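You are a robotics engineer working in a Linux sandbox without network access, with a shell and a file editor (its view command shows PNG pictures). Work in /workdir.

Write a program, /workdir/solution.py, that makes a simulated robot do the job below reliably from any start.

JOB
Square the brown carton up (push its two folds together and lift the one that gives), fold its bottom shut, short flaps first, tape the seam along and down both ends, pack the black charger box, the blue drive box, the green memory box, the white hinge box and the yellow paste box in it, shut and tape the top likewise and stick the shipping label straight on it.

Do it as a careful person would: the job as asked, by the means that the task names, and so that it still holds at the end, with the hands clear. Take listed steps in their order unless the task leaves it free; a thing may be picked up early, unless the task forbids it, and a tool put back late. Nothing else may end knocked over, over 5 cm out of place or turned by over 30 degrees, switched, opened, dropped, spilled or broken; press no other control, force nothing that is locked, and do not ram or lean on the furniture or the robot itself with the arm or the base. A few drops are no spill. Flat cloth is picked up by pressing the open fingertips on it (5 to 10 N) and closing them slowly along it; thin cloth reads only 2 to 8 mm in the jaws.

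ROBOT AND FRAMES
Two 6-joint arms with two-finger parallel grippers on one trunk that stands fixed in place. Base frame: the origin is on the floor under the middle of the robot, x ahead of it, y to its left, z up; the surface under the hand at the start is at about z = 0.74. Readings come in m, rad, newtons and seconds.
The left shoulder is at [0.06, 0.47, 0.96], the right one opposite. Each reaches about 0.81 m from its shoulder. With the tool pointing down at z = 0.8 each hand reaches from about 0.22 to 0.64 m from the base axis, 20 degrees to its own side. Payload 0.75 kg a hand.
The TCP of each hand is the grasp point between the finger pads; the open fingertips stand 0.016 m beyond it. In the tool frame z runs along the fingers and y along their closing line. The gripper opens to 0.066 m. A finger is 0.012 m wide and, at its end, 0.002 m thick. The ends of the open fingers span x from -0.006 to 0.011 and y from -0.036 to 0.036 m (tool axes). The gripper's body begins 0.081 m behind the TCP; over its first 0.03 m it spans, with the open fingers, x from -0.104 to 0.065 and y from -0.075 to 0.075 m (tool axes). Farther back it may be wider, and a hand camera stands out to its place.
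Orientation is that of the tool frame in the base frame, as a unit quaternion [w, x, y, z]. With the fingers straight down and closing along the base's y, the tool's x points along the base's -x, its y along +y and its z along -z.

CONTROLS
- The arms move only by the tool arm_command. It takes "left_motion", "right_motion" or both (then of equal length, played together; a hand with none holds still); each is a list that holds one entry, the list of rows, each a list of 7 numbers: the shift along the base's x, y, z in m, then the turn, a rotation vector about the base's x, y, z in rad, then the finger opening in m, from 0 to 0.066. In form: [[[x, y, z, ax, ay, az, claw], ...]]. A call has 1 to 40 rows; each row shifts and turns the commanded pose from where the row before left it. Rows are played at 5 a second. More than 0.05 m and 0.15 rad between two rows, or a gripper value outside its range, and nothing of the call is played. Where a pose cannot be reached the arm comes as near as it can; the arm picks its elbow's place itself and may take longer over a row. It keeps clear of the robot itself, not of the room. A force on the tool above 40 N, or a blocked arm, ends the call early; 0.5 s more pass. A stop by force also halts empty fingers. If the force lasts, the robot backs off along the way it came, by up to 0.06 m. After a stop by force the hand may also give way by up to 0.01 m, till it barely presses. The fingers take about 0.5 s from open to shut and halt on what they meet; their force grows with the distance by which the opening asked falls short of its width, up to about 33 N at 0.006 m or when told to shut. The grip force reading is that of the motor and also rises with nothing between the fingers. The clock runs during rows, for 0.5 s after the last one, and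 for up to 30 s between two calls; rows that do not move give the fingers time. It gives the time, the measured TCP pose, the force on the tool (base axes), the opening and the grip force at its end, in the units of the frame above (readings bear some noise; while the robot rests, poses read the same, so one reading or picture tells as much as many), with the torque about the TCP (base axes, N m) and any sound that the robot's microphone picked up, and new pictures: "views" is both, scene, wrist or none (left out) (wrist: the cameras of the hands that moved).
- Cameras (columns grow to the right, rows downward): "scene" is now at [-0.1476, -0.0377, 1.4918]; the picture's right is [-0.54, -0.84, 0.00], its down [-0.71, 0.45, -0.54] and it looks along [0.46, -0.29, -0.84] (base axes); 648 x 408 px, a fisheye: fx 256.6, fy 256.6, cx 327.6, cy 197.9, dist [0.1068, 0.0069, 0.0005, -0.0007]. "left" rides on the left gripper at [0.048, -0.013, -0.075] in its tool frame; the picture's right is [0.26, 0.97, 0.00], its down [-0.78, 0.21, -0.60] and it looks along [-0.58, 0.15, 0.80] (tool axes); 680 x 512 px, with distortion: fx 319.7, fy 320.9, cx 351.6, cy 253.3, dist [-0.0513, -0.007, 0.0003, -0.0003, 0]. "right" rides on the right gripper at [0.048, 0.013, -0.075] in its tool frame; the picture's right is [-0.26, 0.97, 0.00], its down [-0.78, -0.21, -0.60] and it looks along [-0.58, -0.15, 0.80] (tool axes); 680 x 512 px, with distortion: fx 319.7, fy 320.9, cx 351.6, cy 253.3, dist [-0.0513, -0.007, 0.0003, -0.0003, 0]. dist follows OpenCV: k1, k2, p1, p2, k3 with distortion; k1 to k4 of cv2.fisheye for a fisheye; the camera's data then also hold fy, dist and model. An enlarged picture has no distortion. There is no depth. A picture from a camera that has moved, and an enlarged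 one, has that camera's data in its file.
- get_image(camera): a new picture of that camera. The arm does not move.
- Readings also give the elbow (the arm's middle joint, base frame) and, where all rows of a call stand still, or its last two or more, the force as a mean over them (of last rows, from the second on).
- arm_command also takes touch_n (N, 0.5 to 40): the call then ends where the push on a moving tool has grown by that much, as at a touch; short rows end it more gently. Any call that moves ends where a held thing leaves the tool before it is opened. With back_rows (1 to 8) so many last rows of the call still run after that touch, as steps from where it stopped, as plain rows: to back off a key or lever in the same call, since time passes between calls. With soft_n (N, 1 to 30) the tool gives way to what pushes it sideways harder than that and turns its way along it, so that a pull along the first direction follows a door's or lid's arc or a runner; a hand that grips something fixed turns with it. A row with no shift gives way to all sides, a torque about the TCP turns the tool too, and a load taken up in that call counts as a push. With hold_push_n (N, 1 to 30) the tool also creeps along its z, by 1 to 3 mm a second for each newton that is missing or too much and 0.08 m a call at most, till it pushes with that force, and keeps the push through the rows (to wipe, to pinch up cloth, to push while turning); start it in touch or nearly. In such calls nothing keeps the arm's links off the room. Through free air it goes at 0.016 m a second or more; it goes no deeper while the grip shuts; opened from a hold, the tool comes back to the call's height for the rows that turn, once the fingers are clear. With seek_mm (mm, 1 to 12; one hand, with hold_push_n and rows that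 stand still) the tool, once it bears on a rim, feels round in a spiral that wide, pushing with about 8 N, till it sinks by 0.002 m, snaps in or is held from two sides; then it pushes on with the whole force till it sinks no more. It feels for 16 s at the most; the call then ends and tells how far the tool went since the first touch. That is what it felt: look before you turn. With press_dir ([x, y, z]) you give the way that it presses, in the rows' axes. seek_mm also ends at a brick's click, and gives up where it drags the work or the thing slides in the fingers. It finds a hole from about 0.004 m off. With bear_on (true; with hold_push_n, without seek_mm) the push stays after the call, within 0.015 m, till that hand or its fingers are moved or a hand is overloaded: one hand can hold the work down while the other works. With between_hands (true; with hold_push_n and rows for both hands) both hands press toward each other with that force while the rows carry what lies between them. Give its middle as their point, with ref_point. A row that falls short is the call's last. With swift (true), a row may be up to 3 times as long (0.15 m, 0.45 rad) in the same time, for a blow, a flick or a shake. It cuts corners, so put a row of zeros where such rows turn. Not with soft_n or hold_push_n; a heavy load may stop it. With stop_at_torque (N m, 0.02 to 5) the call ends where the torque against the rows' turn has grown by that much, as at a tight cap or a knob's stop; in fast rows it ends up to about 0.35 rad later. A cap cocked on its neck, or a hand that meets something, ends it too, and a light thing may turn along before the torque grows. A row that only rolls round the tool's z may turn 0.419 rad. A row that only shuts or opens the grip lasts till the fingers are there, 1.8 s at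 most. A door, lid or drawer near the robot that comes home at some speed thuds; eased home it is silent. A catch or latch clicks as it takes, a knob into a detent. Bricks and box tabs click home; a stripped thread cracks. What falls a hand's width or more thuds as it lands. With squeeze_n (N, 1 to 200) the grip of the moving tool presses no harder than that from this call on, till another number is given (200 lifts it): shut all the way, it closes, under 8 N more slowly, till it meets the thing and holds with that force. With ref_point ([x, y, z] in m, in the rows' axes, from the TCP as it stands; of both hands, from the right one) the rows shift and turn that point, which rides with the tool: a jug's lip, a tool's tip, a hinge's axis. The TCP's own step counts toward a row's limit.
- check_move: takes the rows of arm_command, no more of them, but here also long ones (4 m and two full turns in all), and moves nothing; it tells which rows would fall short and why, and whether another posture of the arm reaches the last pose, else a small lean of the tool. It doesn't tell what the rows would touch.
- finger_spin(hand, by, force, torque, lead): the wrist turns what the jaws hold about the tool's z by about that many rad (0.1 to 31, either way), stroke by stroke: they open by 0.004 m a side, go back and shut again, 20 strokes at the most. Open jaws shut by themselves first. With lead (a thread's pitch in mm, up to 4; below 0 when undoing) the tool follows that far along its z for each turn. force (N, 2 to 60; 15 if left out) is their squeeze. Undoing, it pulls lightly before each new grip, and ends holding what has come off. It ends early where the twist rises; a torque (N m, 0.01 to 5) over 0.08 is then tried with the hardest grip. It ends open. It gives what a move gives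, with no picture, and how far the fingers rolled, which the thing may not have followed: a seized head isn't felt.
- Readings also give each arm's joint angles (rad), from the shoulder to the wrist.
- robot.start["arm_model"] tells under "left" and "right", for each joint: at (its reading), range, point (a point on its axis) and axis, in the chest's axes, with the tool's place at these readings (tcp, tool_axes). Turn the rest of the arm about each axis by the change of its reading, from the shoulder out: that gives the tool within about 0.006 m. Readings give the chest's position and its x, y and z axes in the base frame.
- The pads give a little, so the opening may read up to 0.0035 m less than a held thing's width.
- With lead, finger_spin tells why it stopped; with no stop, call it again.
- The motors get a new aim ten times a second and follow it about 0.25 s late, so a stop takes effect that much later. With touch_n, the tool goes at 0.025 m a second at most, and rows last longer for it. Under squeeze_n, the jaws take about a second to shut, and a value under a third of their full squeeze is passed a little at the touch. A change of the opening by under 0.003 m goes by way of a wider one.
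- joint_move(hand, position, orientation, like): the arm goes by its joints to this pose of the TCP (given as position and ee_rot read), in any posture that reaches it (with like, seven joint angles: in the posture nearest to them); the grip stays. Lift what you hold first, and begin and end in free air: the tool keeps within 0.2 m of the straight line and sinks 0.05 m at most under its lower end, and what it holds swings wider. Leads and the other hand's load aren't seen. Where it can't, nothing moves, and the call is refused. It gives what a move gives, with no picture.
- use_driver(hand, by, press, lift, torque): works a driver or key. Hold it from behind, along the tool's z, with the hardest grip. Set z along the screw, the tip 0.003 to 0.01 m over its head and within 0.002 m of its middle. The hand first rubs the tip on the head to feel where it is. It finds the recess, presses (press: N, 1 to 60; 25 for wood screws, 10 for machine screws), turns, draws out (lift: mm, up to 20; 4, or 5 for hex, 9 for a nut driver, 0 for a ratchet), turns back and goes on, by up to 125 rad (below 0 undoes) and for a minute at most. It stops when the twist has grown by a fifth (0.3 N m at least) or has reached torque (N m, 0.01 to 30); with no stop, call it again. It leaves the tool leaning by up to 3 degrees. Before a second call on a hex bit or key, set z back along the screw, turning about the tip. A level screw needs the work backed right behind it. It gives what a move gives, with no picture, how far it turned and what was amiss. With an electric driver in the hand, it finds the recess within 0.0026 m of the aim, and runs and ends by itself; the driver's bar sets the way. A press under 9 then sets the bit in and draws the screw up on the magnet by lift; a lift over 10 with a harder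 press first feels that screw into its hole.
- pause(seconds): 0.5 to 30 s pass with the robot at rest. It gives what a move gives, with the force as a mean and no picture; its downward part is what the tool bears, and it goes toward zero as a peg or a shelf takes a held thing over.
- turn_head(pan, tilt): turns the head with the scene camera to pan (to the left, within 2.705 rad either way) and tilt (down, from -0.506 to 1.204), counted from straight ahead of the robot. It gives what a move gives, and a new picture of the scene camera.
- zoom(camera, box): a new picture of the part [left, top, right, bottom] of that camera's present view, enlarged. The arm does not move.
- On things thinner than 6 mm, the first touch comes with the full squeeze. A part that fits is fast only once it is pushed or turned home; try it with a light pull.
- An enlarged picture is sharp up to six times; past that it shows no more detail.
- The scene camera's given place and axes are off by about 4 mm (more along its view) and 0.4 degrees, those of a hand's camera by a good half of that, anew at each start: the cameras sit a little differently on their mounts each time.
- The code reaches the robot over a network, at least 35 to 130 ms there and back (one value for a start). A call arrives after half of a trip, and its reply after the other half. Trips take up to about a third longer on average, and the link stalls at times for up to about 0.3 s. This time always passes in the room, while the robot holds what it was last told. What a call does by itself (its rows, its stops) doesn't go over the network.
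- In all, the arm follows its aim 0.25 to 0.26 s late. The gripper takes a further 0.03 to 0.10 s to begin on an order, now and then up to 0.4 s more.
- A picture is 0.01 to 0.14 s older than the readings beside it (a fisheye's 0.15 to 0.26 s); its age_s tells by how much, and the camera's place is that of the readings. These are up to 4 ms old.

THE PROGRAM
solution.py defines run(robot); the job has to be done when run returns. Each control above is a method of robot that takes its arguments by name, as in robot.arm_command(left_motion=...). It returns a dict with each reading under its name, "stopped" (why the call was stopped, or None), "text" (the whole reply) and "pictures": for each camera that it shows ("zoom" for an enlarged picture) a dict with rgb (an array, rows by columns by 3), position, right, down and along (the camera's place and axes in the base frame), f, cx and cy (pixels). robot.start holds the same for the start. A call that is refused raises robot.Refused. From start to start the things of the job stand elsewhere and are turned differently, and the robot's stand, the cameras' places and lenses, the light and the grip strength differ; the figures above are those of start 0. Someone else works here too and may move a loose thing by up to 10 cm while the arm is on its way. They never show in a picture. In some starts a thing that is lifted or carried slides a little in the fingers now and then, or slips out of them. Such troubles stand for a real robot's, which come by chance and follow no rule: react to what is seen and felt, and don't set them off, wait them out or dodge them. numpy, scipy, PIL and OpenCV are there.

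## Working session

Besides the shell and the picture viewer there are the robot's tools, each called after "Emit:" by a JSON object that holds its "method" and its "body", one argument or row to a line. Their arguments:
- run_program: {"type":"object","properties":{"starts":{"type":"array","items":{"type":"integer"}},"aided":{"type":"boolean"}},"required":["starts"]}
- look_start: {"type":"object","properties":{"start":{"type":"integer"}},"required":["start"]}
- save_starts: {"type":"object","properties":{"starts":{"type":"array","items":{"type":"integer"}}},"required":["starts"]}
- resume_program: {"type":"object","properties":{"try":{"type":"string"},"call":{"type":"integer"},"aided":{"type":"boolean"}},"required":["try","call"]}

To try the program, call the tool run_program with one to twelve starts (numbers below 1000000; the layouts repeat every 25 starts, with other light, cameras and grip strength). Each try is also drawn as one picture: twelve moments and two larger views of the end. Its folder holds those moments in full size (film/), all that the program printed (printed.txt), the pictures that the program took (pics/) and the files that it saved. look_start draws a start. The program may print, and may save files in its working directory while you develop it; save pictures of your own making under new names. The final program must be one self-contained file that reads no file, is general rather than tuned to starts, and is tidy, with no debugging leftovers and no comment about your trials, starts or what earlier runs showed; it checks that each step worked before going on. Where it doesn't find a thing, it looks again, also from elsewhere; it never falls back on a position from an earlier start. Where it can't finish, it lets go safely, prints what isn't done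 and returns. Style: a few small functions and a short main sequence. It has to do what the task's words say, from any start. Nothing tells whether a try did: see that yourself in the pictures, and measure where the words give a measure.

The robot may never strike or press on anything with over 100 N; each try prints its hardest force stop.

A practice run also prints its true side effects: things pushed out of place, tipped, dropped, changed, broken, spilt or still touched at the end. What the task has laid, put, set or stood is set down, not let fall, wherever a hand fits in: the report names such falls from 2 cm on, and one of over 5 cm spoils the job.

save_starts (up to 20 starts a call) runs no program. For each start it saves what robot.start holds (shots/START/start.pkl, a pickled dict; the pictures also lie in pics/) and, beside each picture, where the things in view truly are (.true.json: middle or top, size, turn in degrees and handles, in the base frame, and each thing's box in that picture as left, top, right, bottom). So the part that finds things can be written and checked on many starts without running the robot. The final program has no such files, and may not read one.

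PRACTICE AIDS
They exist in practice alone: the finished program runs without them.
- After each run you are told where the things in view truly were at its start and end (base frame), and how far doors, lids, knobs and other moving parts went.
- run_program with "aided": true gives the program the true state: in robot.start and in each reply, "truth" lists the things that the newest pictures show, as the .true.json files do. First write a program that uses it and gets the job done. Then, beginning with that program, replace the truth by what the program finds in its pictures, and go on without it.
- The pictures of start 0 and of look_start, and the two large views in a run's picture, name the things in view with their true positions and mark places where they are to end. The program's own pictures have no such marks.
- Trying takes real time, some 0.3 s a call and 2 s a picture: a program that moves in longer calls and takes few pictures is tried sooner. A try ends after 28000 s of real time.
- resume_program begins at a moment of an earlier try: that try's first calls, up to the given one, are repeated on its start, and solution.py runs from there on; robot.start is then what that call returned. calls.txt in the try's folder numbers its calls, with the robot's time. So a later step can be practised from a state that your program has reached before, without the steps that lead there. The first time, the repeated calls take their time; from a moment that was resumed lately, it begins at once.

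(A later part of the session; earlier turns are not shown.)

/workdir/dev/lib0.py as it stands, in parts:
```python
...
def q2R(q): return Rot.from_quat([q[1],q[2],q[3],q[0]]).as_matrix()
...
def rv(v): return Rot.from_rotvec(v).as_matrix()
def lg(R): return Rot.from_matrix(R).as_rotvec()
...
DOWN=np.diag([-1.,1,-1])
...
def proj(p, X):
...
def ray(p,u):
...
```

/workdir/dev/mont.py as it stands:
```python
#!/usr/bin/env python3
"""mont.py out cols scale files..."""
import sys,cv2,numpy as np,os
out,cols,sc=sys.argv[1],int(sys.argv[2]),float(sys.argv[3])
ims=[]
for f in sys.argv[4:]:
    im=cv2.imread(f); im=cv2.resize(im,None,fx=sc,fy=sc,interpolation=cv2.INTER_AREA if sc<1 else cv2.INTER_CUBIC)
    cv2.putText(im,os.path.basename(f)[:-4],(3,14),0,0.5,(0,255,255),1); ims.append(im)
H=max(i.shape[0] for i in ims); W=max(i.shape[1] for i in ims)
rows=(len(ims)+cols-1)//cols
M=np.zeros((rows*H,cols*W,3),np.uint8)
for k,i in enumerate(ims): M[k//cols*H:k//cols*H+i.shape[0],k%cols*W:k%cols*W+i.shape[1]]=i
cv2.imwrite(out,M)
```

```bash
cd /workdir
cat > dev/kin.py <<'EOF'
from lib0 import *
class Chain:
    def __init__(s,m,chest):
        s.idx=[0,1,3,4,5,6]
        s.q0=np.array(m['at'])[s.idx]; s.lim=np.array(m['range'])[s.idx]
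        s.pt=np.array(m['point'])[s.idx]+chest; s.ax=np.array(m['axis'])[s.idx]; s.ax/=np.linalg.norm(s.ax,axis=1,keepdims=True)
        s.p0=np.array(m['tcp'])+chest; U,_,V=np.linalg.svd(np.array(m['tool_axes']).T); s.R0=U@V
    def fk(s,q,full=False):
        R=np.eye(3); t=np.zeros(3); P=[];A=[]
        for i in range(6):
            P.append(R@s.pt[i]+t); A.append(R@s.ax[i])
            Ri=rv(s.ax[i]*(q[i]-s.q0[i])); t=t+R@(s.pt[i]-Ri@s.pt[i]); R=R@Ri
        if full: return R@s.p0+t,R@s.R0,np.array(P),np.array(A)
        return R@s.p0+t,R@s.R0
    def ik(s,p,R,q=None,it=60):
        q=s.q0.copy() if q is None else np.array(q,float)
        for _ in range(it):
            pp,RR,P,A=s.fk(q,True)
            e=np.r_[p-pp,0.2*lg(R@RR.T)]
            if np.linalg.norm(e)<1e-5: break
            J=np.vstack([np.cross(A,pp-P).T,0.2*A.T])
            dq=np.linalg.solve(J.T@J+1e-4*np.eye(6),J.T@e); dq*=min(1,0.4/np.abs(dq).max())
            q=np.clip(q+dq,s.lim[:,0],s.lim[:,1])
        return q,np.linalg.norm(e)
def chains(st): return {h:Chain(st['arm_model'][h],np.array(st['chest position'])) for h in('left','right')}
if __name__=='__main__':
    for i in (0,1,5):
        st=pickle.load(open(f'/workdir/shots/{i}/start.pkl','rb'))
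        for h,c in chains(st).items():
            p,R,P,A=c.fk(np.zeros(6),True); print(h,p,'\n',R,'\n',np.c_[P,A])
EOF
cd dev; python3 kin.py | head -22
```

```text
left [0.1195 0.47   1.7596] 
 [[ 1.      0.0007 -0.0008]
 [-0.0007  1.     -0.0001]
 [ 0.0008  0.0001  1.    ]] 
 [[ 0.0601  0.47    0.9117  0.      0.     -1.    ]
 [ 0.0601  0.47    0.9598 -0.      1.      0.    ]
 [ 0.1196  0.47    1.2598 -0.      1.     -0.    ]
 [ 0.1196  0.47    1.4599 -0.      0.     -1.    ]
 [ 0.1197  0.4699  1.5599 -0.0001  1.      0.    ]
 [ 0.1197  0.4699  1.6646  0.      0.0001 -1.    ]]
right [ 0.1195 -0.47    1.7596] 
 [[ 1.     -0.0008 -0.0008]
 [ 0.0008  1.     -0.    ]
 [ 0.0008  0.      1.    ]] 
 [[ 0.0601 -0.47    0.9118  0.      0.      1.    ]
 [ 0.0601 -0.47    0.9598 -0.      1.      0.    ]
 [ 0.1196 -0.47    1.2598 -0.      1.     -0.    ]
 [ 0.1196 -0.47    1.4598 -0.     -0.      1.    ]
 [ 0.1196 -0.47    1.5598 -0.0001  1.      0.    ]
 [ 0.1195 -0.47    1.6646  0.     -0.      1.    ]]
left [0.1193 0.4698 1.7598] 
 [[ 1.      0.0006 -0.001 ]
```

```bash
cd /workdir; cat > dev/exp1.py <<'EOF'
from kin import *
def run(robot):
    r=robot.start; ch=chains(r); log=[]
    def show(tag,h):
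        print(tag,r[h+'_position'],lg(q2R(r[h+'_ee_rot'])@DOWN.T)/D,r[h+'_force'],r['t'])
    def go(h,p,R,w=0.066,views='none'):
        nonlocal r
        p0=np.array(r[h+'_position']); R0=q2R(r[h+'_ee_rot'])
        d=np.array(p)-p0; a=lg(R@R0.T)
        n=int(max(np.linalg.norm(d)/0.04,np.linalg.norm(a)/0.13))+1
        r=robot.arm_command(**{h+'_motion':[[[*(d/n),*(a/n),w]]*n+[[0]*6+[w]]*2]},views=views)
        print(h,np.array(p),np.array(r[h+'_position'])-p,lg(q2R(r[h+'_ee_rot'])@R.T)/D,r[h+'_force'],r['stopped'],r['t'])
        if views!='none': log.append((h,{k:v for k,v in r.items() if k not in('pictures','text')},r['pictures'][h]))
    go('left',[0.28,0.45,1.1],DOWN)
    go('right',[0.42,-0.2,0.95],DOWN)
    for k in range(3):
        r=robot.arm_command(right_motion=[[[0]*6+[0.066]]*2]); show('zero','right')
    for k in range(5):
        r=robot.arm_command(right_motion=[[[0,0,-0.001,0,0,0,0.066]]]); show('dz-1','right')
    for k in range(5):
        r=robot.arm_command(right_motion=[[[0,0,0.001,0,0,0,0.066]]]); show('dz+1','right')
    for k in range(4):
        r=robot.arm_command(right_motion=[[[0,0.001,0,0,0,0,0.066]]]); show('dy+1','right')
    for k in range(4):
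        r=robot.arm_command(right_motion=[[[0,-0.001,0,0,0,0,0.066]]]); show('dy-1','right')
    print(r['text'])
    rng=np.random.default_rng(0)
    q=np.array(r['right_joint angles'])[[0,1,3,4,5,6]]
    n=0
    while n<30:
        tgt=np.array([rng.uniform(0.45,0.7),rng.uniform(-0.3,0.2),0.76])
        p=np.array([rng.uniform(0.25,0.55),rng.uniform(-0.4,0.15),rng.uniform(0.92,1.08)])
        R=rv(rng.normal(size=3)*[0.5,0.4,0.8])@DOWN
        cam=p+R@[0.048,0.013,-0.075]; al=R@[-0.58,-0.15,0.8]; al=R@[-0.45,-0.12,0.88]
        d=tgt-cam; d/=np.linalg.norm(d)
        if d@al<0.95 or R[2,2]>-0.3: continue
        qq,e=ch['right'].ik(p,R,q)
        if e>1e-4 or abs(qq[4])<0.3 or qq[2]<0.35 or abs(qq[3])>2 or np.abs(qq-q).max()>1.8: continue
        q=qq; n+=1
        go('right',p,R,views='wrist')
    go('right',[0.3,-0.55,1.1],DOWN)
    r=robot.turn_head(pan=0,tilt=0.8); p=r['pictures']['scene']
    for X in [[0.75,-0.15,0.85],[0.6,-0.2,0.75],[0.5,0.15,0.76],[0.35,0.2,0.76],[0.55,0.42,0.8]]:
        u=proj(p,X); h=50
        z=robot.zoom(camera='scene',box=[int(u[0]-h),int(u[1]-h),int(u[0]+h),int(u[1]+h)])
        log.append(('zoom',None,z['pictures']['zoom']))
    pickle.dump((robot.start,log),open('log.pkl','wb'))
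EOF
cat > solution.py <<'EOF'
import sys
sys.path.insert(0,'/workdir/dev')
from exp1 import run
EOF
```

```text
(no output)
```

Emit:
{"method": "run_program", "body": {
  "starts": [18,43],
  "aided": true
}}

```text
start 18: the program ran to its end; ended at 113 s after 60 calls; force stops 0; side effects: none; picture: runs/005_start18/film.png
truly, at the start (base frame, m): brown carton middle [0.41, -0.075, 0.742], turned -90.0 degrees; black charger box middle [0.317, 0.228, 0.758], turned 56.0 degrees; brown carton inside top [0.365, -0.075, 0.833], turned -90.0 degrees; blue drive box middle [0.609, 0.061, 0.751], turned 55.0 degrees; green memory box middle [0.463, 0.089, 0.749], turned -170.0 degrees; white hinge box middle [0.632, -0.127, 0.754], turned -78.0 degrees; yellow paste box middle [0.609, -0.278, 0.751], turned 135.0 degrees; shipping label middle [0.508, 0.2, 0.815], turned -90.0 degrees; brown carton back bottom flap middle [0.314, -0.255, 0.752], turned to 0.0 degrees (shut 90.0, open 0.0); brown carton back wall middle [0.41, -0.255, 0.752], turned to 178.0 degrees (shut 90.0, open 0.0); brown carton back top flap middle [0.506, -0.255, 0.752], turned to 0.0 degrees (shut 90.0, open 0.0); brown carton front bottom flap middle [0.314, -0.075, 0.742], turned to 0.0 degrees (shut 90.0, open 0.0); brown carton left bottom flap middle [0.318, -0.045, 0.749], turned to 0.0 degrees (shut 90.0, open 0.0); brown carton left wall middle [0.41, -0.045, 0.749], turned to 2.0 degrees (shut 90.0, open 0.0); label feeder middle [0.531, 0.2, 0.777], turned -90.0 degrees; brown carton front top flap middle [0.506, -0.075, 0.742], turned to 0.0 degrees (shut 90.0, open 0.0)
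truly, at the end (base frame, m): brown carton middle [0.41, -0.075, 0.742], turned -90.0 degrees; black charger box middle [0.317, 0.228, 0.758], turned 56.0 degrees; brown carton inside top [0.365, -0.075, 0.833], turned -90.0 degrees; blue drive box middle [0.609, 0.061, 0.751], turned 55.0 degrees; green memory box middle [0.463, 0.089, 0.749], turned -170.0 degrees; white hinge box middle [0.632, -0.127, 0.754], turned -78.0 degrees; yellow paste box middle [0.609, -0.278, 0.751], turned 135.0 degrees; shipping label middle [0.508, 0.2, 0.815], turned -90.0 degrees; lithium cell middle [0.345, 0.427, 0.755], turned -90.0 degrees; red tape gun middle [0.404, -0.516, 0.769], turned 10.0 degrees; lithium cell middle [0.383, 0.427, 0.755], turned -90.0 degrees; lithium cell middle [0.345, 0.343, 0.755], turned 90.0 degrees; lithium cell middle [0.421, 0.427, 0.755], turned 90.0 degrees; lithium cell middle [0.383, 0.343, 0.755], turned -90.0 degrees; lithium cell middle [0.421, 0.343, 0.755], turned -90.0 degrees; cell cradle middle [0.42, 0.385, 0.744], turned -90.0 degrees
truly, parts that move: brown carton back bottom flap turns from 90 (shut) to 0 (open) degrees: 0 at the start, 0 to 0 on the way, 0 at the end; brown carton back wall turns from 90 (shut) to 0 (open) degrees: 178 at the start, 178 to 178 on the way, 178 at the end; brown carton back top flap turns from 90 (shut) to 0 (open) degrees: 0 at the start, 0 to 0 on the way, 0 at the end; brown carton front bottom flap turns from 90 (shut) to 0 (open) degrees: 0 at the start, 0 to 0 on the way, 0 at the end; brown carton left bottom flap turns from 90 (shut) to 0 (open) degrees: 0 at the start, 0 to 0 on the way, 0 at the end; brown carton left wall turns from 90 (shut) to 0 (open) degrees: 2 at the start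, 2 to 2 on the way, 2 at the end; brown carton front top flap turns from 90 (shut) to 0 (open) degrees: 0 at the start, 0 to 0 on the way, 0 at the end; brown carton left top flap turns from 90 (shut) to 0 (open) degrees: 0 at the start, 0 to 0 on the way, 0 at the end
[-0.0014  0.0036 -0.0026] [-0.6831  0.2729 -1.1737] [2.0, 1.9, -0.2] None 45.4
right [ 0.5326 -0.3385  1.0431] [-0.0015 -0.0005  0.0016] [-0.6357  2.872   0.8713] [-3.1, 0.1, -0.6] None 50.3
right [ 0.361  -0.0668  0.9227] [ 0.001  -0.0066  0.004 ] [-1.6047 -1.0393 -0.2008] [-1.1, -2.4, 1.6] None 53.1
right [ 0.3622 -0.0176  0.9707] [ 0.0013 -0.0008 -0.0043] [-1.348  -0.11   -0.2386] [-1.8, -5.1, -0.8] None 55.8
right [ 0.3399 -0.1428  0.9788] [-0.0012  0.0056 -0.0029] [-0.5115  0.1187  0.193 ] [0.6, 2.8, 1.0] None 57.7
right [ 0.3719 -0.0758  1.0307] [ 0.0024 -0.0042  0.0024] [0.9634 0.6408 0.2033] [-2.2, -3.3, 0.2] None 59.9
right [ 0.5185 -0.3156  0.9674] [-0.0062  0.0037  0.0022] [-0.1989  0.217  -1.0636] [-3.8, 0.0, 0.1] None 62.8
right [ 0.3168 -0.2856  1.0628] [ 0.0071 -0.0013  0.0035] [ 0.3558 -0.0497  0.2118] [3.0, -0.4, 0.0] None 65.0
right [ 0.3479 -0.3648  1.0404] [-0.003   0.0035 -0.0001] [0.3228 1.0485 0.9228] [3.3, 1.4, 0.7] None 67.7
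right [ 0.3785 -0.1716  0.9337] [-0.0022 -0.0046 -0.001 ] [-1.4835  0.1918  0.7654] [-1.8, -4.7, 0.0] None 70.3
right [ 0.4554 -0.1295  1.0515] [ 0.0015  0.0034 -0.0164] [-1.7791  1.6026 -0.7993] [0.0, 1.3, -0.7] None 73.1
right [ 0.3303 -0.2308  0.9956] [ 0.0032 -0.0014  0.0154] [ 2.1855  1.8784 -0.5022] [2.0, 3.6, 0.9] None 75.7
right [ 0.4016 -0.2121  0.9466] [-0.005  -0.004   0.0006] [-0.0738 -0.1143  1.4681] [-2.3, -3.5, 0.0] None 77.6
right [ 0.3631 -0.3783  0.9546] [0.0029 0.006  0.0056] [-0.4936  0.5055 -1.2199] [1.0, 0.7, 1.6] None 81.4
right [ 0.3529 -0.2974  1.0392] [-0.0016 -0.0037 -0.0037] [0.275  0.9373 0.4294] [-3.2, -2.2, -2.0] None 84.4
right [ 0.2748 -0.1335  0.9913] [ 0.0029 -0.0008 -0.0014] [0.047  0.2965 0.4759] [-0.5, -3.4, -0.5] None 87.2
right [0.366  0.1391 0.9423] [-0.0005 -0.0001 -0.0078] [-1.4572  0.5785 -0.113 ] [0.4, 3.0, 0.1] None 91.3
right [ 0.5429 -0.1499  1.0559] [-0.0008 -0.002   0.0035] [ 0.3933  0.4241 -0.6347] [-5.9, -4.5, -2.0] None 94.4
right [ 0.37   -0.3201  1.0179] [-0.0019  0.0041  0.0029] [0.0639 1.8624 0.7508] [2.9, 3.3, 1.3] None 98.3
right [0.4354 0.0985 0.9668] [ 0.0009 -0.0058 -0.0086] [-2.364   0.5395 -0.9594] [-4.6, -6.4, -0.3] None 102.0
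right [ 0.2748 -0.2221  1.0147] [0.0015 0.0038 0.0066] [ 0.6354  1.8507 -0.2216] [1.5, 3.2, 0.2] None 105.7
right [ 0.3944 -0.0984  1.0296] [-0.0043  0.0005 -0.0008] [-0.4977 -0.2884  0.7638] [-3.8, -4.8, -2.0] None 107.7
right [ 0.3  -0.55  1.1 ] [0.0018 0.0006 0.0041] [ 0.4584  0.     -0.8021] [-1.8, 1.1, -1.7] None 111.2

start 43: the program ran to its end; ended at 111 s after 60 calls; force stops 0; side effects: none; picture: runs/005_start43/film.png
truly, at the start (base frame, m): brown carton middle [0.41, -0.075, 0.742], turned -90.0 degrees; black charger box middle [0.317, 0.228, 0.758], turned 56.0 degrees; brown carton inside top [0.365, -0.075, 0.833], turned -90.0 degrees; blue drive box middle [0.609, 0.061, 0.751], turned 55.0 degrees; green memory box middle [0.463, 0.089, 0.749], turned -170.0 degrees; white hinge box middle [0.632, -0.127, 0.754], turned -78.0 degrees; yellow paste box middle [0.609, -0.278, 0.751], turned 135.0 degrees; shipping label middle [0.508, 0.2, 0.815], turned -90.0 degrees; brown carton back wall middle [0.41, -0.255, 0.752], turned to 178.0 degrees (shut 90.0, open 0.0); brown carton back top flap middle [0.506, -0.255, 0.752], turned to 0.0 degrees (shut 90.0, open 0.0); brown carton back bottom flap middle [0.314, -0.255, 0.752], turned to 0.0 degrees (shut 90.0, open 0.0); brown carton front top flap middle [0.506, -0.075, 0.742], turned to 0.0 degrees (shut 90.0, open 0.0); brown carton left wall middle [0.41, -0.045, 0.749], turned to 2.0 degrees (shut 90.0, open 0.0); brown carton left bottom flap middle [0.318, -0.045, 0.749], turned to 0.0 degrees (shut 90.0, open 0.0); brown carton left top flap middle [0.502, -0.045, 0.749], turned to 0.0 degrees (shut 90.0, open 0.0); brown carton front bottom flap middle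 [0.314, -0.075, 0.742], turned to 0.0 degrees (shut 90.0, open 0.0)
truly, at the end (base frame, m): brown carton middle [0.41, -0.075, 0.742], turned -90.0 degrees; black charger box middle [0.317, 0.228, 0.758], turned 56.0 degrees; brown carton inside top [0.365, -0.075, 0.833], turned -90.0 degrees; blue drive box middle [0.609, 0.061, 0.751], turned 55.0 degrees; green memory box middle [0.463, 0.089, 0.749], turned -170.0 degrees; white hinge box middle [0.632, -0.127, 0.754], turned -78.0 degrees; yellow paste box middle [0.609, -0.278, 0.751], turned 135.0 degrees; shipping label middle [0.508, 0.2, 0.815], turned -90.0 degrees; lithium cell middle [0.346, 0.427, 0.755], turned -90.0 degrees; red tape gun middle [0.404, -0.516, 0.769], turned 10.0 degrees; lithium cell middle [0.384, 0.427, 0.755], turned -90.0 degrees; lithium cell middle [0.346, 0.343, 0.755], turned 90.0 degrees; lithium cell middle [0.422, 0.427, 0.755], turned 90.0 degrees; lithium cell middle [0.384, 0.343, 0.755], turned -90.0 degrees; lithium cell middle [0.422, 0.343, 0.755], turned -90.0 degrees; cell cradle middle [0.42, 0.385, 0.744], turned -90.0 degrees
truly, parts that move: brown carton back wall turns from 90 (shut) to 0 (open) degrees: 178 at the start, 178 to 178 on the way, 178 at the end; brown carton back top flap turns from 90 (shut) to 0 (open) degrees: 0 at the start, 0 to 0 on the way, 0 at the end; brown carton back bottom flap turns from 90 (shut) to 0 (open) degrees: 0 at the start, 0 to 0 on the way, 0 at the end; brown carton front top flap turns from 90 (shut) to 0 (open) degrees: 0 at the start, 0 to 0 on the way, 0 at the end; brown carton left wall turns from 90 (shut) to 0 (open) degrees: 2 at the start, 2 to 2 on the way, 2 at the end; brown carton left bottom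 flap turns from 90 (shut) to 0 (open) degrees: 0 at the start, 0 to 0 on the way, 0 at the end; brown carton left top flap turns from 90 (shut) to 0 (open) degrees: 0 at the start, 0 to 0 on the way, 0 at the end; brown carton front bottom flap turns from 90 (shut) to 0 (open) degrees: 0 at the start, 0 to 0 on the way, 0 at the end
0.0041 -0.0003] [-0.5444  1.0002 -0.9775] [3.3, 2.8, -1.3] None 44.4
right [ 0.5326 -0.3385  1.0431] [-0.0033 -0.0001  0.0017] [-0.5683  3.1833  1.361 ] [-3.5, -1.4, -1.4] None 49.2
right [ 0.361  -0.0668  0.9227] [ 0.0009 -0.0057  0.0011] [-1.8187 -0.5772 -0.3685] [-2.5, -3.6, 0.4] None 52.1
right [ 0.3622 -0.0176  0.9707] [ 0.0022 -0.0007 -0.0023] [-1.2399 -0.7251 -0.3017] [-2.8, -5.0, -1.1] None 54.7
right [ 0.3399 -0.1428  0.9788] [-0.0017  0.005  -0.0011] [-0.607   0.3121  0.4822] [1.2, 3.9, -0.2] None 56.6
right [ 0.3719 -0.0758  1.0307] [ 0.0019 -0.0028  0.0011] [ 0.8402  0.9299 -0.1654] [-2.1, -3.4, -1.8] None 58.8
right [ 0.5185 -0.3156  0.9674] [-0.0036  0.0026  0.0001] [-0.4095  0.1003 -0.9081] [-4.6, 0.0, -0.8] None 61.6
right [ 0.3168 -0.2856  1.0628] [ 0.0057 -0.0007  0.0029] [ 0.4866 -0.4536  0.2058] [2.7, 0.1, 0.9] None 63.8
right [ 0.3479 -0.3648  1.0404] [-0.0029  0.0025  0.0017] [0.3423 1.1845 0.7173] [2.6, 0.7, 0.9] None 66.4
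right [ 0.3785 -0.1716  0.9337] [-0.0016 -0.0041 -0.0037] [-1.2581  0.0471  0.9929] [-1.5, -3.7, 0.8] None 69.0
right [ 0.4554 -0.1295  1.0515] [ 0.0026  0.0042 -0.0112] [-1.3456  0.9007 -0.7612] [3.7, 3.1, 0.8] None 71.8
right [ 0.3303 -0.2308  0.9956] [ 0.0009 -0.0013  0.0101] [ 1.1486  1.6226 -0.1205] [3.3, 2.8, 0.4] None 74.6
right [ 0.4016 -0.2121  0.9466] [-0.0031 -0.0038  0.0033] [-0.0231 -0.009   0.3635] [-3.4, -2.6, -0.2] None 76.5
right [ 0.3631 -0.3783  0.9546] [0.0017 0.0052 0.003 ] [-0.6461  0.3458 -0.9107] [0.3, -0.2, 1.1] None 80.1
right [ 0.3529 -0.2974  1.0392] [-0.0011 -0.0037 -0.002 ] [0.4047 0.7041 0.0946] [-2.4, -2.2, -2.0] None 83.1
right [ 0.2748 -0.1335  0.9913] [ 0.0006 -0.0006 -0.0022] [-0.0902  0.4541  0.6614] [0.1, -4.1, -1.5] None 85.9
right [0.366  0.1391 0.9423] [ 0.002  -0.0018 -0.0028] [-1.9861  0.4143 -0.2991] [-0.6, -3.0, 1.2] None 89.7
right [ 0.5429 -0.1499  1.0559] [-0.0039 -0.     -0.0009] [ 0.0333  0.608  -0.4536] [-5.5, -4.1, -2.0] None 92.8
right [ 0.37   -0.3201  1.0179] [0.0006 0.0022 0.0038] [0.3491 2.306  0.2825] [1.0, 2.5, 0.6] None 96.6
right [0.4354 0.0985 0.9668] [ 0.001  -0.0053 -0.0087] [-2.3828  0.4978 -0.8544] [-3.7, -5.7, 0.6] None 100.2
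right [ 0.2748 -0.2221  1.0147] [0.0019 0.0006 0.0094] [ 0.4801  1.8791 -0.2564] [1.8, 2.8, 0.7] None 103.8
right [ 0.3944 -0.0984  1.0296] [-0.0035  0.0005 -0.    ] [-0.4693 -0.6486  0.7775] [-4.6, -4.7, -2.9] None 105.8
right [ 0.3  -0.55  1.1 ] [-0.0005  0.0011  0.0011] [ 0.4584 -0.1146 -0.5729] [-2.1, 1.2, -2.1] None 109.2
```

```bash
cd /workdir; ls -la --time-style=full-iso runs/*/printed.txt runs/*/solution.py
```

```text
-rw-r--r-- 1 agent agent 14689 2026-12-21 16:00:44.803264566 +0000 runs/003_start0/printed.txt
-rw-r--r-- 1 agent agent  1065 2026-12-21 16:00:29.970553903 +0000 runs/003_start0/solution.py
-rw-r--r-- 1 agent agent   780 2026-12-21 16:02:24.691263595 +0000 runs/004_start0/printed.txt
-rw-r--r-- 1 agent agent  3322 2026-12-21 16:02:00.821207525 +0000 runs/004_start0/solution.py
-rw-r--r-- 1 agent agent  6094 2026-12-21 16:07:23.771260687 +0000 runs/005_start18/printed.txt
-rw-r--r-- 1 agent agent    66 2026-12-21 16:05:04.657537058 +0000 runs/005_start18/solution.py
-rw-r--r-- 1 agent agent  6098 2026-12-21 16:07:16.759260755 +0000 runs/005_start43/printed.txt
-rw-r--r-- 1 agent agent    66 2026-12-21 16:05:04.777657724 +0000 runs/005_start43/solution.py
```

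```bash
cd /workdir; head -24 runs/005_start18/printed.txt | cut -c1-150; ls runs/005_start18/pics/*right.png | sed -n '2,13p' | xargs dev/mont.py tmp/a.png 4 0.5
```

```text
left [0.28 0.45 1.1 ] [ 0.0032 -0.0014  0.0063] [-0.6875 -0.3438  0.2292] [2.0, -0.8, 1.4] None 2.9
right [ 0.42 -0.2   0.95] [-0.0027 -0.0018 -0.0017] [-0.2292  0.3438 -0.1146] [-3.0, -3.1, -0.8] None 4.5
zero [0.4174, -0.2017, 0.9484] [-0.2292  0.3438 -0.1146] [-3.6, -1.7, 0.4] 5.5
zero [0.4176, -0.2017, 0.9484] [-0.2292  0.3438 -0.1146] [-3.5, -2.2, -0.4] 6.5
zero [0.4177, -0.2016, 0.9485] [-0.1146  0.3438 -0.1146] [-3.0, -2.0, -0.2] 7.5
dz-1 [0.4179, -0.2015, 0.9482] [-0.1146  0.2292 -0.1146] [-3.5, -1.7, 0.1] 8.3
dz-1 [0.4184, -0.2011, 0.9476] [-0.1146  0.2292 -0.1146] [-2.2, -2.2, -0.1] 9.1
dz-1 [0.4188, -0.2006, 0.9471] [ 0.      0.1146 -0.1146] [-2.1, -0.3, 0.3] 9.9
dz-1 [0.4191, -0.2004, 0.947] [ 0.      0.     -0.1146] [-1.7, -1.0, 1.0] 10.7
dz-1 [0.4195, -0.2003, 0.9463] [ 0.1146  0.     -0.1146] [-1.5, -0.9, 0.2] 11.5
dz+1 [0.4192, -0.2005, 0.946] [ 0.      0.1146 -0.1146] [-3.7, -2.5, -0.2] 12.3
dz+1 [0.4191, -0.2006, 0.946] [-0.1146  0.2292 -0.1146] [-2.8, -1.5, -0.8] 13.1
dz+1 [0.4183, -0.2009, 0.9462] [-0.2292  0.3438 -0.1146] [-3.1, -1.3, -1.2] 13.9
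dz+1 [0.4181, -0.2011, 0.9466] [-0.3438  0.4584 -0.1146] [-1.3, -1.9, 0.0] 14.7
dz+1 [0.4186, -0.2006, 0.9466] [-0.2292  0.3438 -0.1146] [0.1, 0.0, -0.2] 15.5
dy+1 [0.4187, -0.2006, 0.9467] [-0.2292  0.3438 -0.1146] [-1.4, -1.6, -0.5] 16.3
dy+1 [0.4188, -0.2007, 0.9467] [-0.1146  0.3438 -0.1146] [-1.6, -1.5, -1.0] 17.1
dy+1 [0.4188, -0.2006, 0.9468] [-0.1146  0.3438 -0.1146] [-2.3, -1.8, -1.2] 17.9
dy+1 [0.4193, -0.1993, 0.9479] [ 0.      0.1146 -0.2292] [-2.4, -1.8, -0.9] 18.7
dy-1 [0.4193, -0.1992, 0.9479] [ 0.      0.1146 -0.2292] [-1.7, -1.1, -1.0] 19.5
dy-1 [0.4194, -0.199, 0.9479] [ 0.      0.     -0.2292] [0.4, 1.0, -0.4] 20.3
dy-1 [0.4194, -0.199, 0.9479] [ 0.      0.     -0.2292] [0.8, 1.1, -0.5] 21.1
dy-1 [0.4193, -0.199, 0.9475] [ 0.      0.     -0.2292] [1.9, 0.6, 0.1] 21.9
t: 21.9
```

View /workdir/tmp/a.png

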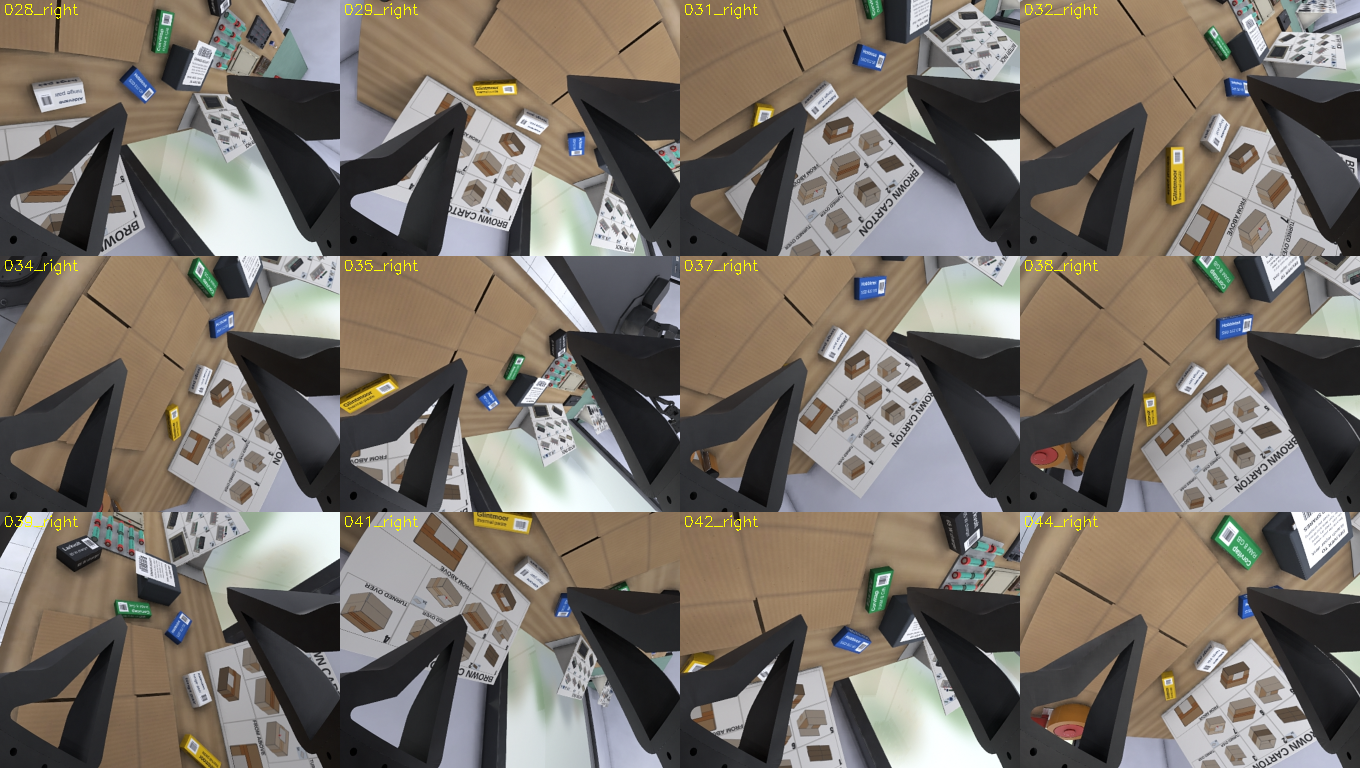

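```bash
cd /workdir/dev; cat > sfm.py <<'EOF'
from kin import *
import sys
from scipy.optimize import least_squares
from scipy.sparse import lil_matrix
from scipy.sparse.csgraph import connected_components
from scipy.sparse import coo_matrix
run=sys.argv[1]
st,log=pickle.load(open(f'../runs/{run}/log.pkl','rb'))
pics=[l[2] for l in log]
W=[p['rgb'] for h,_,p in log if h!='zoom']
g=np.array([cv2.cvtColor(w,cv2.COLOR_RGB2GRAY) for w in W])
fm=cv2.dilate((np.percentile(g,80,axis=0)<75).astype(np.uint8),np.ones((15,15),np.uint8))
cv2.imwrite('../tmp/fm.png',fm*255)
sift=cv2.SIFT_create(contrastThreshold=0.02)
F=[]
for h,_,p in log:
    gg=cv2.cvtColor(p['rgb'],cv2.COLOR_RGB2GRAY)
    k,d=sift.detectAndCompute(gg,None if h=='zoom' else (1-fm)*255)
    d=np.sqrt(d/d.sum(1,keepdims=True)); u=np.array([x.pt for x in k])-0.25
    F.append((u,d,ray(p,u)))
off=np.cumsum([0]+[len(f[0]) for f in F]); E=[]
bf=cv2.BFMatcher()
for i in range(len(F)):
    for j in range(i):
        if log[i][0]=='zoom' and log[j][0]=='zoom': continue
        m=[(a.queryIdx,a.trainIdx) for a,b in bf.knnMatch(F[i][1],F[j][1],k=2) if a.distance<0.72*b.distance]
        if len(m)<15: continue
        m=np.array(m)
        def nrm(n,ix):
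            p=pics[n]; d=F[n][2][ix]; return np.c_[d@p['right'],d@p['down']]/(d@p['along'])[:,None]
        Em,inl=cv2.findEssentialMat(nrm(i,m[:,0]),nrm(j,m[:,1]),np.eye(3),cv2.RANSAC,0.999,0.003)
        if inl is None or inl.sum()<15: continue
        m=m[inl.ravel()>0]; E+=list(m+[off[i],off[j]])
E=np.array(E); n,lab=connected_components(coo_matrix((np.ones(len(E)),(E[:,0],E[:,1])),shape=(off[-1],)*2),directed=False)
img=np.repeat(np.arange(len(F)),np.diff(off)); U=np.vstack([f[0] for f in F]); RY=np.vstack([f[2] for f in F])
obs=[];X=[]
order=np.argsort(lab); sp=np.split(order,np.cumsum(np.bincount(lab))[:-1])
for ix in sp:
    if len(ix)<4 or len(set(img[ix]))<len(ix): continue
    A=np.eye(3)-RY[ix][:,:,None]*RY[ix][:,None,:]; C=np.array([pics[i]['position'] for i in img[ix]])
    x=np.linalg.solve(A.sum(0),np.einsum('nij,nj->i',A,C))
    if not(0.1<x[0]<0.95 and 0.68<x[2]<1.1): continue
    obs+=[(len(X),img[k],k) for k in ix]; X.append(x)
obs=np.array(obs); X=np.array(X); N=len(pics)
print(len(X),len(obs),np.bincount(obs[:,1],minlength=N))
B=np.array([np.c_[p['right'],p['down'],p['along']] for p in pics]); C=np.array([p['position'] for p in pics]); ff=np.array([p['f'] for p in pics])
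cid=np.array([i if log[i][0]!='zoom' else len(W) for i in range(N)]); NC=len(W)+1
def solve(obs,X,c):
  loc=np.einsum('nij,ni->nj',B[obs[:,1]],RY[obs[:,2]]); loc=loc[:,:2]/loc[:,2:]
  ci=cid[obs[:,1]]
  for it in range(25):
    R=Rot.from_rotvec(c[:,3:]).as_matrix()[ci]@B[obs[:,1]]
    d=X[obs[:,0]]-C[obs[:,1]]-c[ci,:3]; v=np.einsum('nij,ni->nj',R,d); f=np.minimum(ff[obs[:,1]],700)[:,None]
    r=(v[:,:2]/v[:,2:]-loc)*f
    w=1/np.sqrt(1+(r**2).sum(1)/max(0.5,30/(1+it)**2)**2)
    Jv=np.zeros((len(r),2,3)); Jv[:,0,0]=Jv[:,1,1]=1/v[:,2]; Jv[:,:,2]=-v[:,:2]/v[:,2:]**2; Jv*=f[:,:,None]
    JX=Jv@R.transpose(0,2,1); Jc=np.concatenate([-JX,np.cross(JX,d[:,None,:])],2)
    JX=JX*w[:,None,None]; Jc=Jc*w[:,None,None]; rw=r*w[:,None]
    Hx=np.zeros((len(X),3,3)); np.add.at(Hx,obs[:,0],JX.transpose(0,2,1)@JX); Hx+=np.eye(3)*10
    bx=np.zeros((len(X),3)); np.add.at(bx,obs[:,0],np.einsum('nij,ni->nj',JX,rw))
    Hc=np.zeros((NC,6,6)); np.add.at(Hc,ci,Jc.transpose(0,2,1)@Jc); bc=np.zeros((NC,6)); np.add.at(bc,ci,np.einsum('nij,ni->nj',Jc,rw))
    pr=np.tile([1/0.01**2]*3+[1/0.06**2]*3,(NC,1))*0.05; pr[-1]=[1/0.002**2]*3+[1/0.004**2]*3
    Wm=np.zeros((len(X),NC,6,3)); np.add.at(Wm,(obs[:,0],ci),Jc.transpose(0,2,1)@JX); Wm=Wm.reshape(len(X),NC*6,3)
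    Hi=np.linalg.inv(Hx); Y=Wm@Hi
    from scipy.linalg import block_diag
    S=block_diag(*Hc)+np.diag(pr.ravel())-np.einsum('nij,nkj->ik',Y,Wm,optimize=True)
    dc=-np.linalg.solve(S,(bc+pr*c).ravel()-np.einsum('nij,nj->i',Y,bx))
    X=X-np.einsum('nij,nj->ni',Hi,bx+np.einsum('nij,i->nj',Wm,dc)); dc=dc.reshape(NC,6)
    c=np.c_[c[:,:3]+dc[:,:3],(Rot.from_rotvec(dc[:,3:])*Rot.from_rotvec(c[:,3:])).as_rotvec()]
  return X,c,np.linalg.norm(r,axis=1)
X,c,e=solve(obs,X,np.zeros((NC,6)))
print('median px',np.median(e),(e<1.5).mean())
out=[]
for i,(h,r,p) in enumerate(log):
    if h=='zoom': continue
    R=rv(c[i,3:]); tcp=np.array(r[h+'_position']); T=q2R(r[h+'_ee_rot'])
    dp=p['position']+c[i,:3]+R@(tcp-p['position'])-tcp
    n=((obs[:,1]==i)&(e<1.5)).sum()
    q=np.array(r[h+'_joint angles'])[[0,1,3,4,5,6]]
    print(i,n,np.round(q,2),np.round(dp*1000,1),np.round(c[i,3:]/D,2),'tool',np.round(T.T@dp*1000,1),np.round(T.T@c[i,3:]/D,2))
    out.append((h,n,q,tcp,T,dp,c[i,3:],np.array(r[h+'_force']),np.array(r[h+'_wrist_torque'])))
print(c[-1])
pickle.dump((out,X,obs,e,c),open(f'../runs/{run}/sfm.pkl','wb'))
EOF
time python3 sfm.py 005_start18; python3 sfm.py 005_start43 | head -8
```

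```text
965 7516 [169 295 365 208 305 181 336 359 263 202 130 269 207 300  90 288 250 226 255 262 246 284 232 195 149 214 281  88 221 227 197 119  51  24  28]
median px 0.2891881334076196 0.9181745609366685
0 155 [ 0.44  0.52  1.    0.63  1.44 -0.28] [3.3 3.2 9.5] [ 3.89  1.92 -2.56] tool [-7.3  4.8 -6. ] [-3.29 -2.61  2.78]
1 274 [ 0.42  0.    1.66 -0.1   1.3  -0.57] [-0.6  8.5 -1.5] [ 4.4   0.7  -3.04] tool [-6.8  5.3  1.2] [-2.6  -2.71  3.86]
2 337 [0.4  0.12 1.7  0.61 0.95 0.06] [6.1 2.8 7. ] [ 4.19  1.63 -3.57] tool [-7.6  5.5 -2.8] [-3.25 -1.27  4.56]
3 189 [-0.01  0.42  1.61  0.91  1.51 -0.08] [9.5 2.9 5.2] [ 3.04  0.75 -3.97] tool [-7.1  8.3 -2.7] [-4.24 -1.61  2.23]
4 285 [ 0.75 -0.33  2.37  0.49  0.44  0.82] [6.5 1.3 4. ] [ 3.9   2.48 -4.06] tool [-5.4  5.6 -0. ] [-2.15  0.14  5.76]
5 173 [ 0.32 -0.03  1.79  0.56  1.47 -0.72] [3.5 8.8 6. ] [ 3.68  1.21 -3.42] tool [-10.4   4.2  -1.6] [-2.24 -3.82  2.66]
6 321 [ 0.61 -0.1   1.9   0.26  0.68  0.75] [4.6 1.  4.8] [ 4.47  2.11 -3.33] tool [-5.   4.3 -1.3] [-2.39  0.36  5.46]
7 332 [ 0.87  0.28  1.31 -0.02  1.16  1.24] [2.1 1.8 3.2] [ 3.86  2.7  -2.73] tool [-1.7  3.4 -1.9] [-2.12  2.58  4.29]
8 249 [ 0.61 -0.04  2.19  1.79  0.58  0.12] [12.8 -5.5  4.4] [ 3.44  2.9  -3.98] tool [-9.1 11.3 -2.3] [-3.15 -0.56  5.08]
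9 183 [ 0.16  0.22  1.4   0.3   1.21 -1.18] [0.4 5.7 3.4] [ 4.64  0.29 -2.92] tool [-6.5  0.9 -1.2] [-0.23 -3.78  3.97]
10 106 [0.86 0.28 1.73 0.22 0.7  0.2 ] [5.  4.9 6. ] [ 3.53  2.65 -4.13] tool [-8.4  3.  -2.4] [-2.57 -0.85  5.4 ]
11 252 [ 1.04  0.48  1.23 -0.19  1.16  1.54] [1.7 2.  2.7] [ 3.43  2.94 -3.16] tool [-1.1  3.1 -1.8] [-1.06  3.16  4.39]
12 193 [ 0.92 -0.05  2.05 -0.2   0.52  1.73] [ 3.8 -0.4  2. ] [ 3.88  2.79 -3.83] tool [-3.3  2.7 -0.2] [-0.84  1.44  5.9 ]
13 284 [ 1.04  0.2   1.51 -0.46  1.03  1.29] [ 1.3  0.5 -0.4] [ 3.88  2.85 -2.79] tool [-0.8  0.5  1.1] [-1.46  2.34  4.83]
14 80 [0.06 0.32 1.62 0.82 1.15 0.58] [ 8.1 -0.4  5.2] [ 3.77  0.83 -3.91] tool [-3.5  8.4 -3.1] [-3.77  1.05  3.86]
15 275 [ 0.26 -0.4   2.11  0.65  1.12  0.54] [5.9 3.9 6. ] [ 4.31  1.25 -3.12] tool [-3.   8.7 -1.1] [-3.72  0.55  3.96]
16 239 [ 0.21 -0.41  2.1   0.26  1.1  -0.3 ] [3.3 8.4 2.4] [ 4.57  0.35 -3.19] tool [-6.7  6.4  1.3] [-2.79 -2.19  4.31]
17 195 [ 1.06  0.5   1.5  -0.74  1.55  1.18] [-1.  -0.1 -7.7] [ 3.48  1.41 -3.37] tool [4.1 4.4 4.9] [-2.    3.49  3.05]
18 237 [0.69 0.39 1.15 0.06 1.32 1.15] [2.5 2.2 3.5] [ 4.    2.17 -2.73] tool [-1.4  4.  -2.4] [-2.42  2.79  3.82]
19 249 [ 0.77 -0.05  1.8  -0.11  1.28  0.29] [-0.8  7.7 -0.6] [ 3.84  1.82 -3.32] tool [-3.   7.2  0.5] [-3.75 -0.02  3.88]
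20 216 [ 0.86  0.35  1.56 -0.46  1.42  0.51] [-2.2  4.4 -5.5] [ 3.74  1.31 -3.48] tool [0.2 6.9 2.6] [-3.81  1.22  3.44]
21 259 [-0.26  0.02  2.28  1.1   1.31 -0.52] [12.4 -1.   4.3] [ 2.81  0.36 -4.58] tool [-11.5   6.3  -1.4] [-3.32 -3.05  2.96]
22 218 [ 0.56 -0.05  1.72 -0.05  1.51  0.44] [ 0.5  7.7 -2.1] [ 3.92  1.07 -3.07] tool [-1.4  7.7  1.6] [-4.03  0.78  3.01]
23 171 [ 1.36  0.35  1.6  -0.81  1.64  0.59] [-0.7 -0.1 -7.7] [ 3.08  2.45 -2.97] tool [0.8 6.4 4.4] [-3.7   1.85  2.68]
24 127 [ 1.34  1.19  0.3  -0.96  1.29  2.17] [ 6.3 -0.2  5. ] [ 4.28  3.27 -1.69] tool [-5.7  5.   2.6] [1.3  2.47 4.91]
25 195 [ 0.66  0.61  0.71 -0.22  1.49  1.03] [1.6 1.1 0.1] [ 4.35  1.53 -1.82] tool [-1.   1.5  0.5] [-2.51  2.6   3.38]
26 255 [ 0.6  -0.36  2.19 -0.33  0.79 -0.56] [-1.9  6.4 -1.7] [ 4.83  1.49 -3.11] tool [-5.5  4.1  1. ] [-1.55 -1.97  5.38]
27 69 [0.94 0.72 1.   0.25 0.66 0.76] [ 7.4 -0.3  8.6] [ 3.75  3.39 -3.02] tool [-9.8  4.1 -4.2] [-2.34  0.13  5.4 ]
28 204 [ 1.11 -0.08  1.85 -0.43  1.43 -0.02] [-4.6  6.  -5.1] [ 3.46  2.46 -3.08] tool [-4.2  7.9  1.7] [-3.81 -0.94  3.48]
29 211 [ 0.9   0.49  0.98 -0.14  1.65  0.07] [-0.9  5.7  0.5] [ 3.56  2.19 -2.41] tool [-3.5  4.5 -1.1] [-3.96 -0.72  2.67]
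[-0.0002 -0.0001 -0.0002 -0.0006  0.0005 -0.    ]
1002 7731 [180 313 418 219 316 178 336 360 305 216 111 284 239 308  87 314 264 228 276 270 231 276 232 227 165 198 280  93 202 242 179  85  44  26  29]
median px 0.28945238891780634 0.9157935584012418
0 161 [ 0.44  0.52  1.    0.63  1.45 -0.29] [2.2 0.3 9.1] [ 3.56  1.89 -2.74] tool [-4.7  3.6 -7.2] [-2.96 -2.53  2.93]
1 293 [ 0.42  0.    1.66 -0.09  1.3  -0.57] [-1.7  4.6 -0.7] [ 4.17  0.61 -3.08] tool [-2.9  4.   0.3] [-2.41 -2.59  3.84]
2 393 [0.41 0.12 1.69 0.59 0.95 0.07] [ 4.9 -0.9  6.8] [ 3.84  1.65 -3.67] tool [-6.3  2.4 -5. ] [-2.87 -1.22  4.6 ]
3 186 [-0.01  0.42  1.61  0.92  1.52 -0.08] [ 8.9 -1.7  6.3] [ 2.6   0.85 -4.06] tool [-6.1  6.2 -6.8] [-3.87 -1.75  2.43]
4 293 [ 0.74 -0.33  2.37  0.49  0.44  0.82] [ 4.6 -2.6  4.2] [ 3.5   2.63 -4.18] tool [-5.5  2.4 -3. ] [-1.73  0.05  5.8 ]
5 165 [ 0.32 -0.03  1.78  0.56  1.47 -0.71] [2.6 4.2 6.6] [ 3.41  1.24 -3.51] tool [-6.5  3.1 -4.1] [-2.08 -3.64  2.81]
real	0m36.673s
user	0m50.856s
sys	0m1.749s
```

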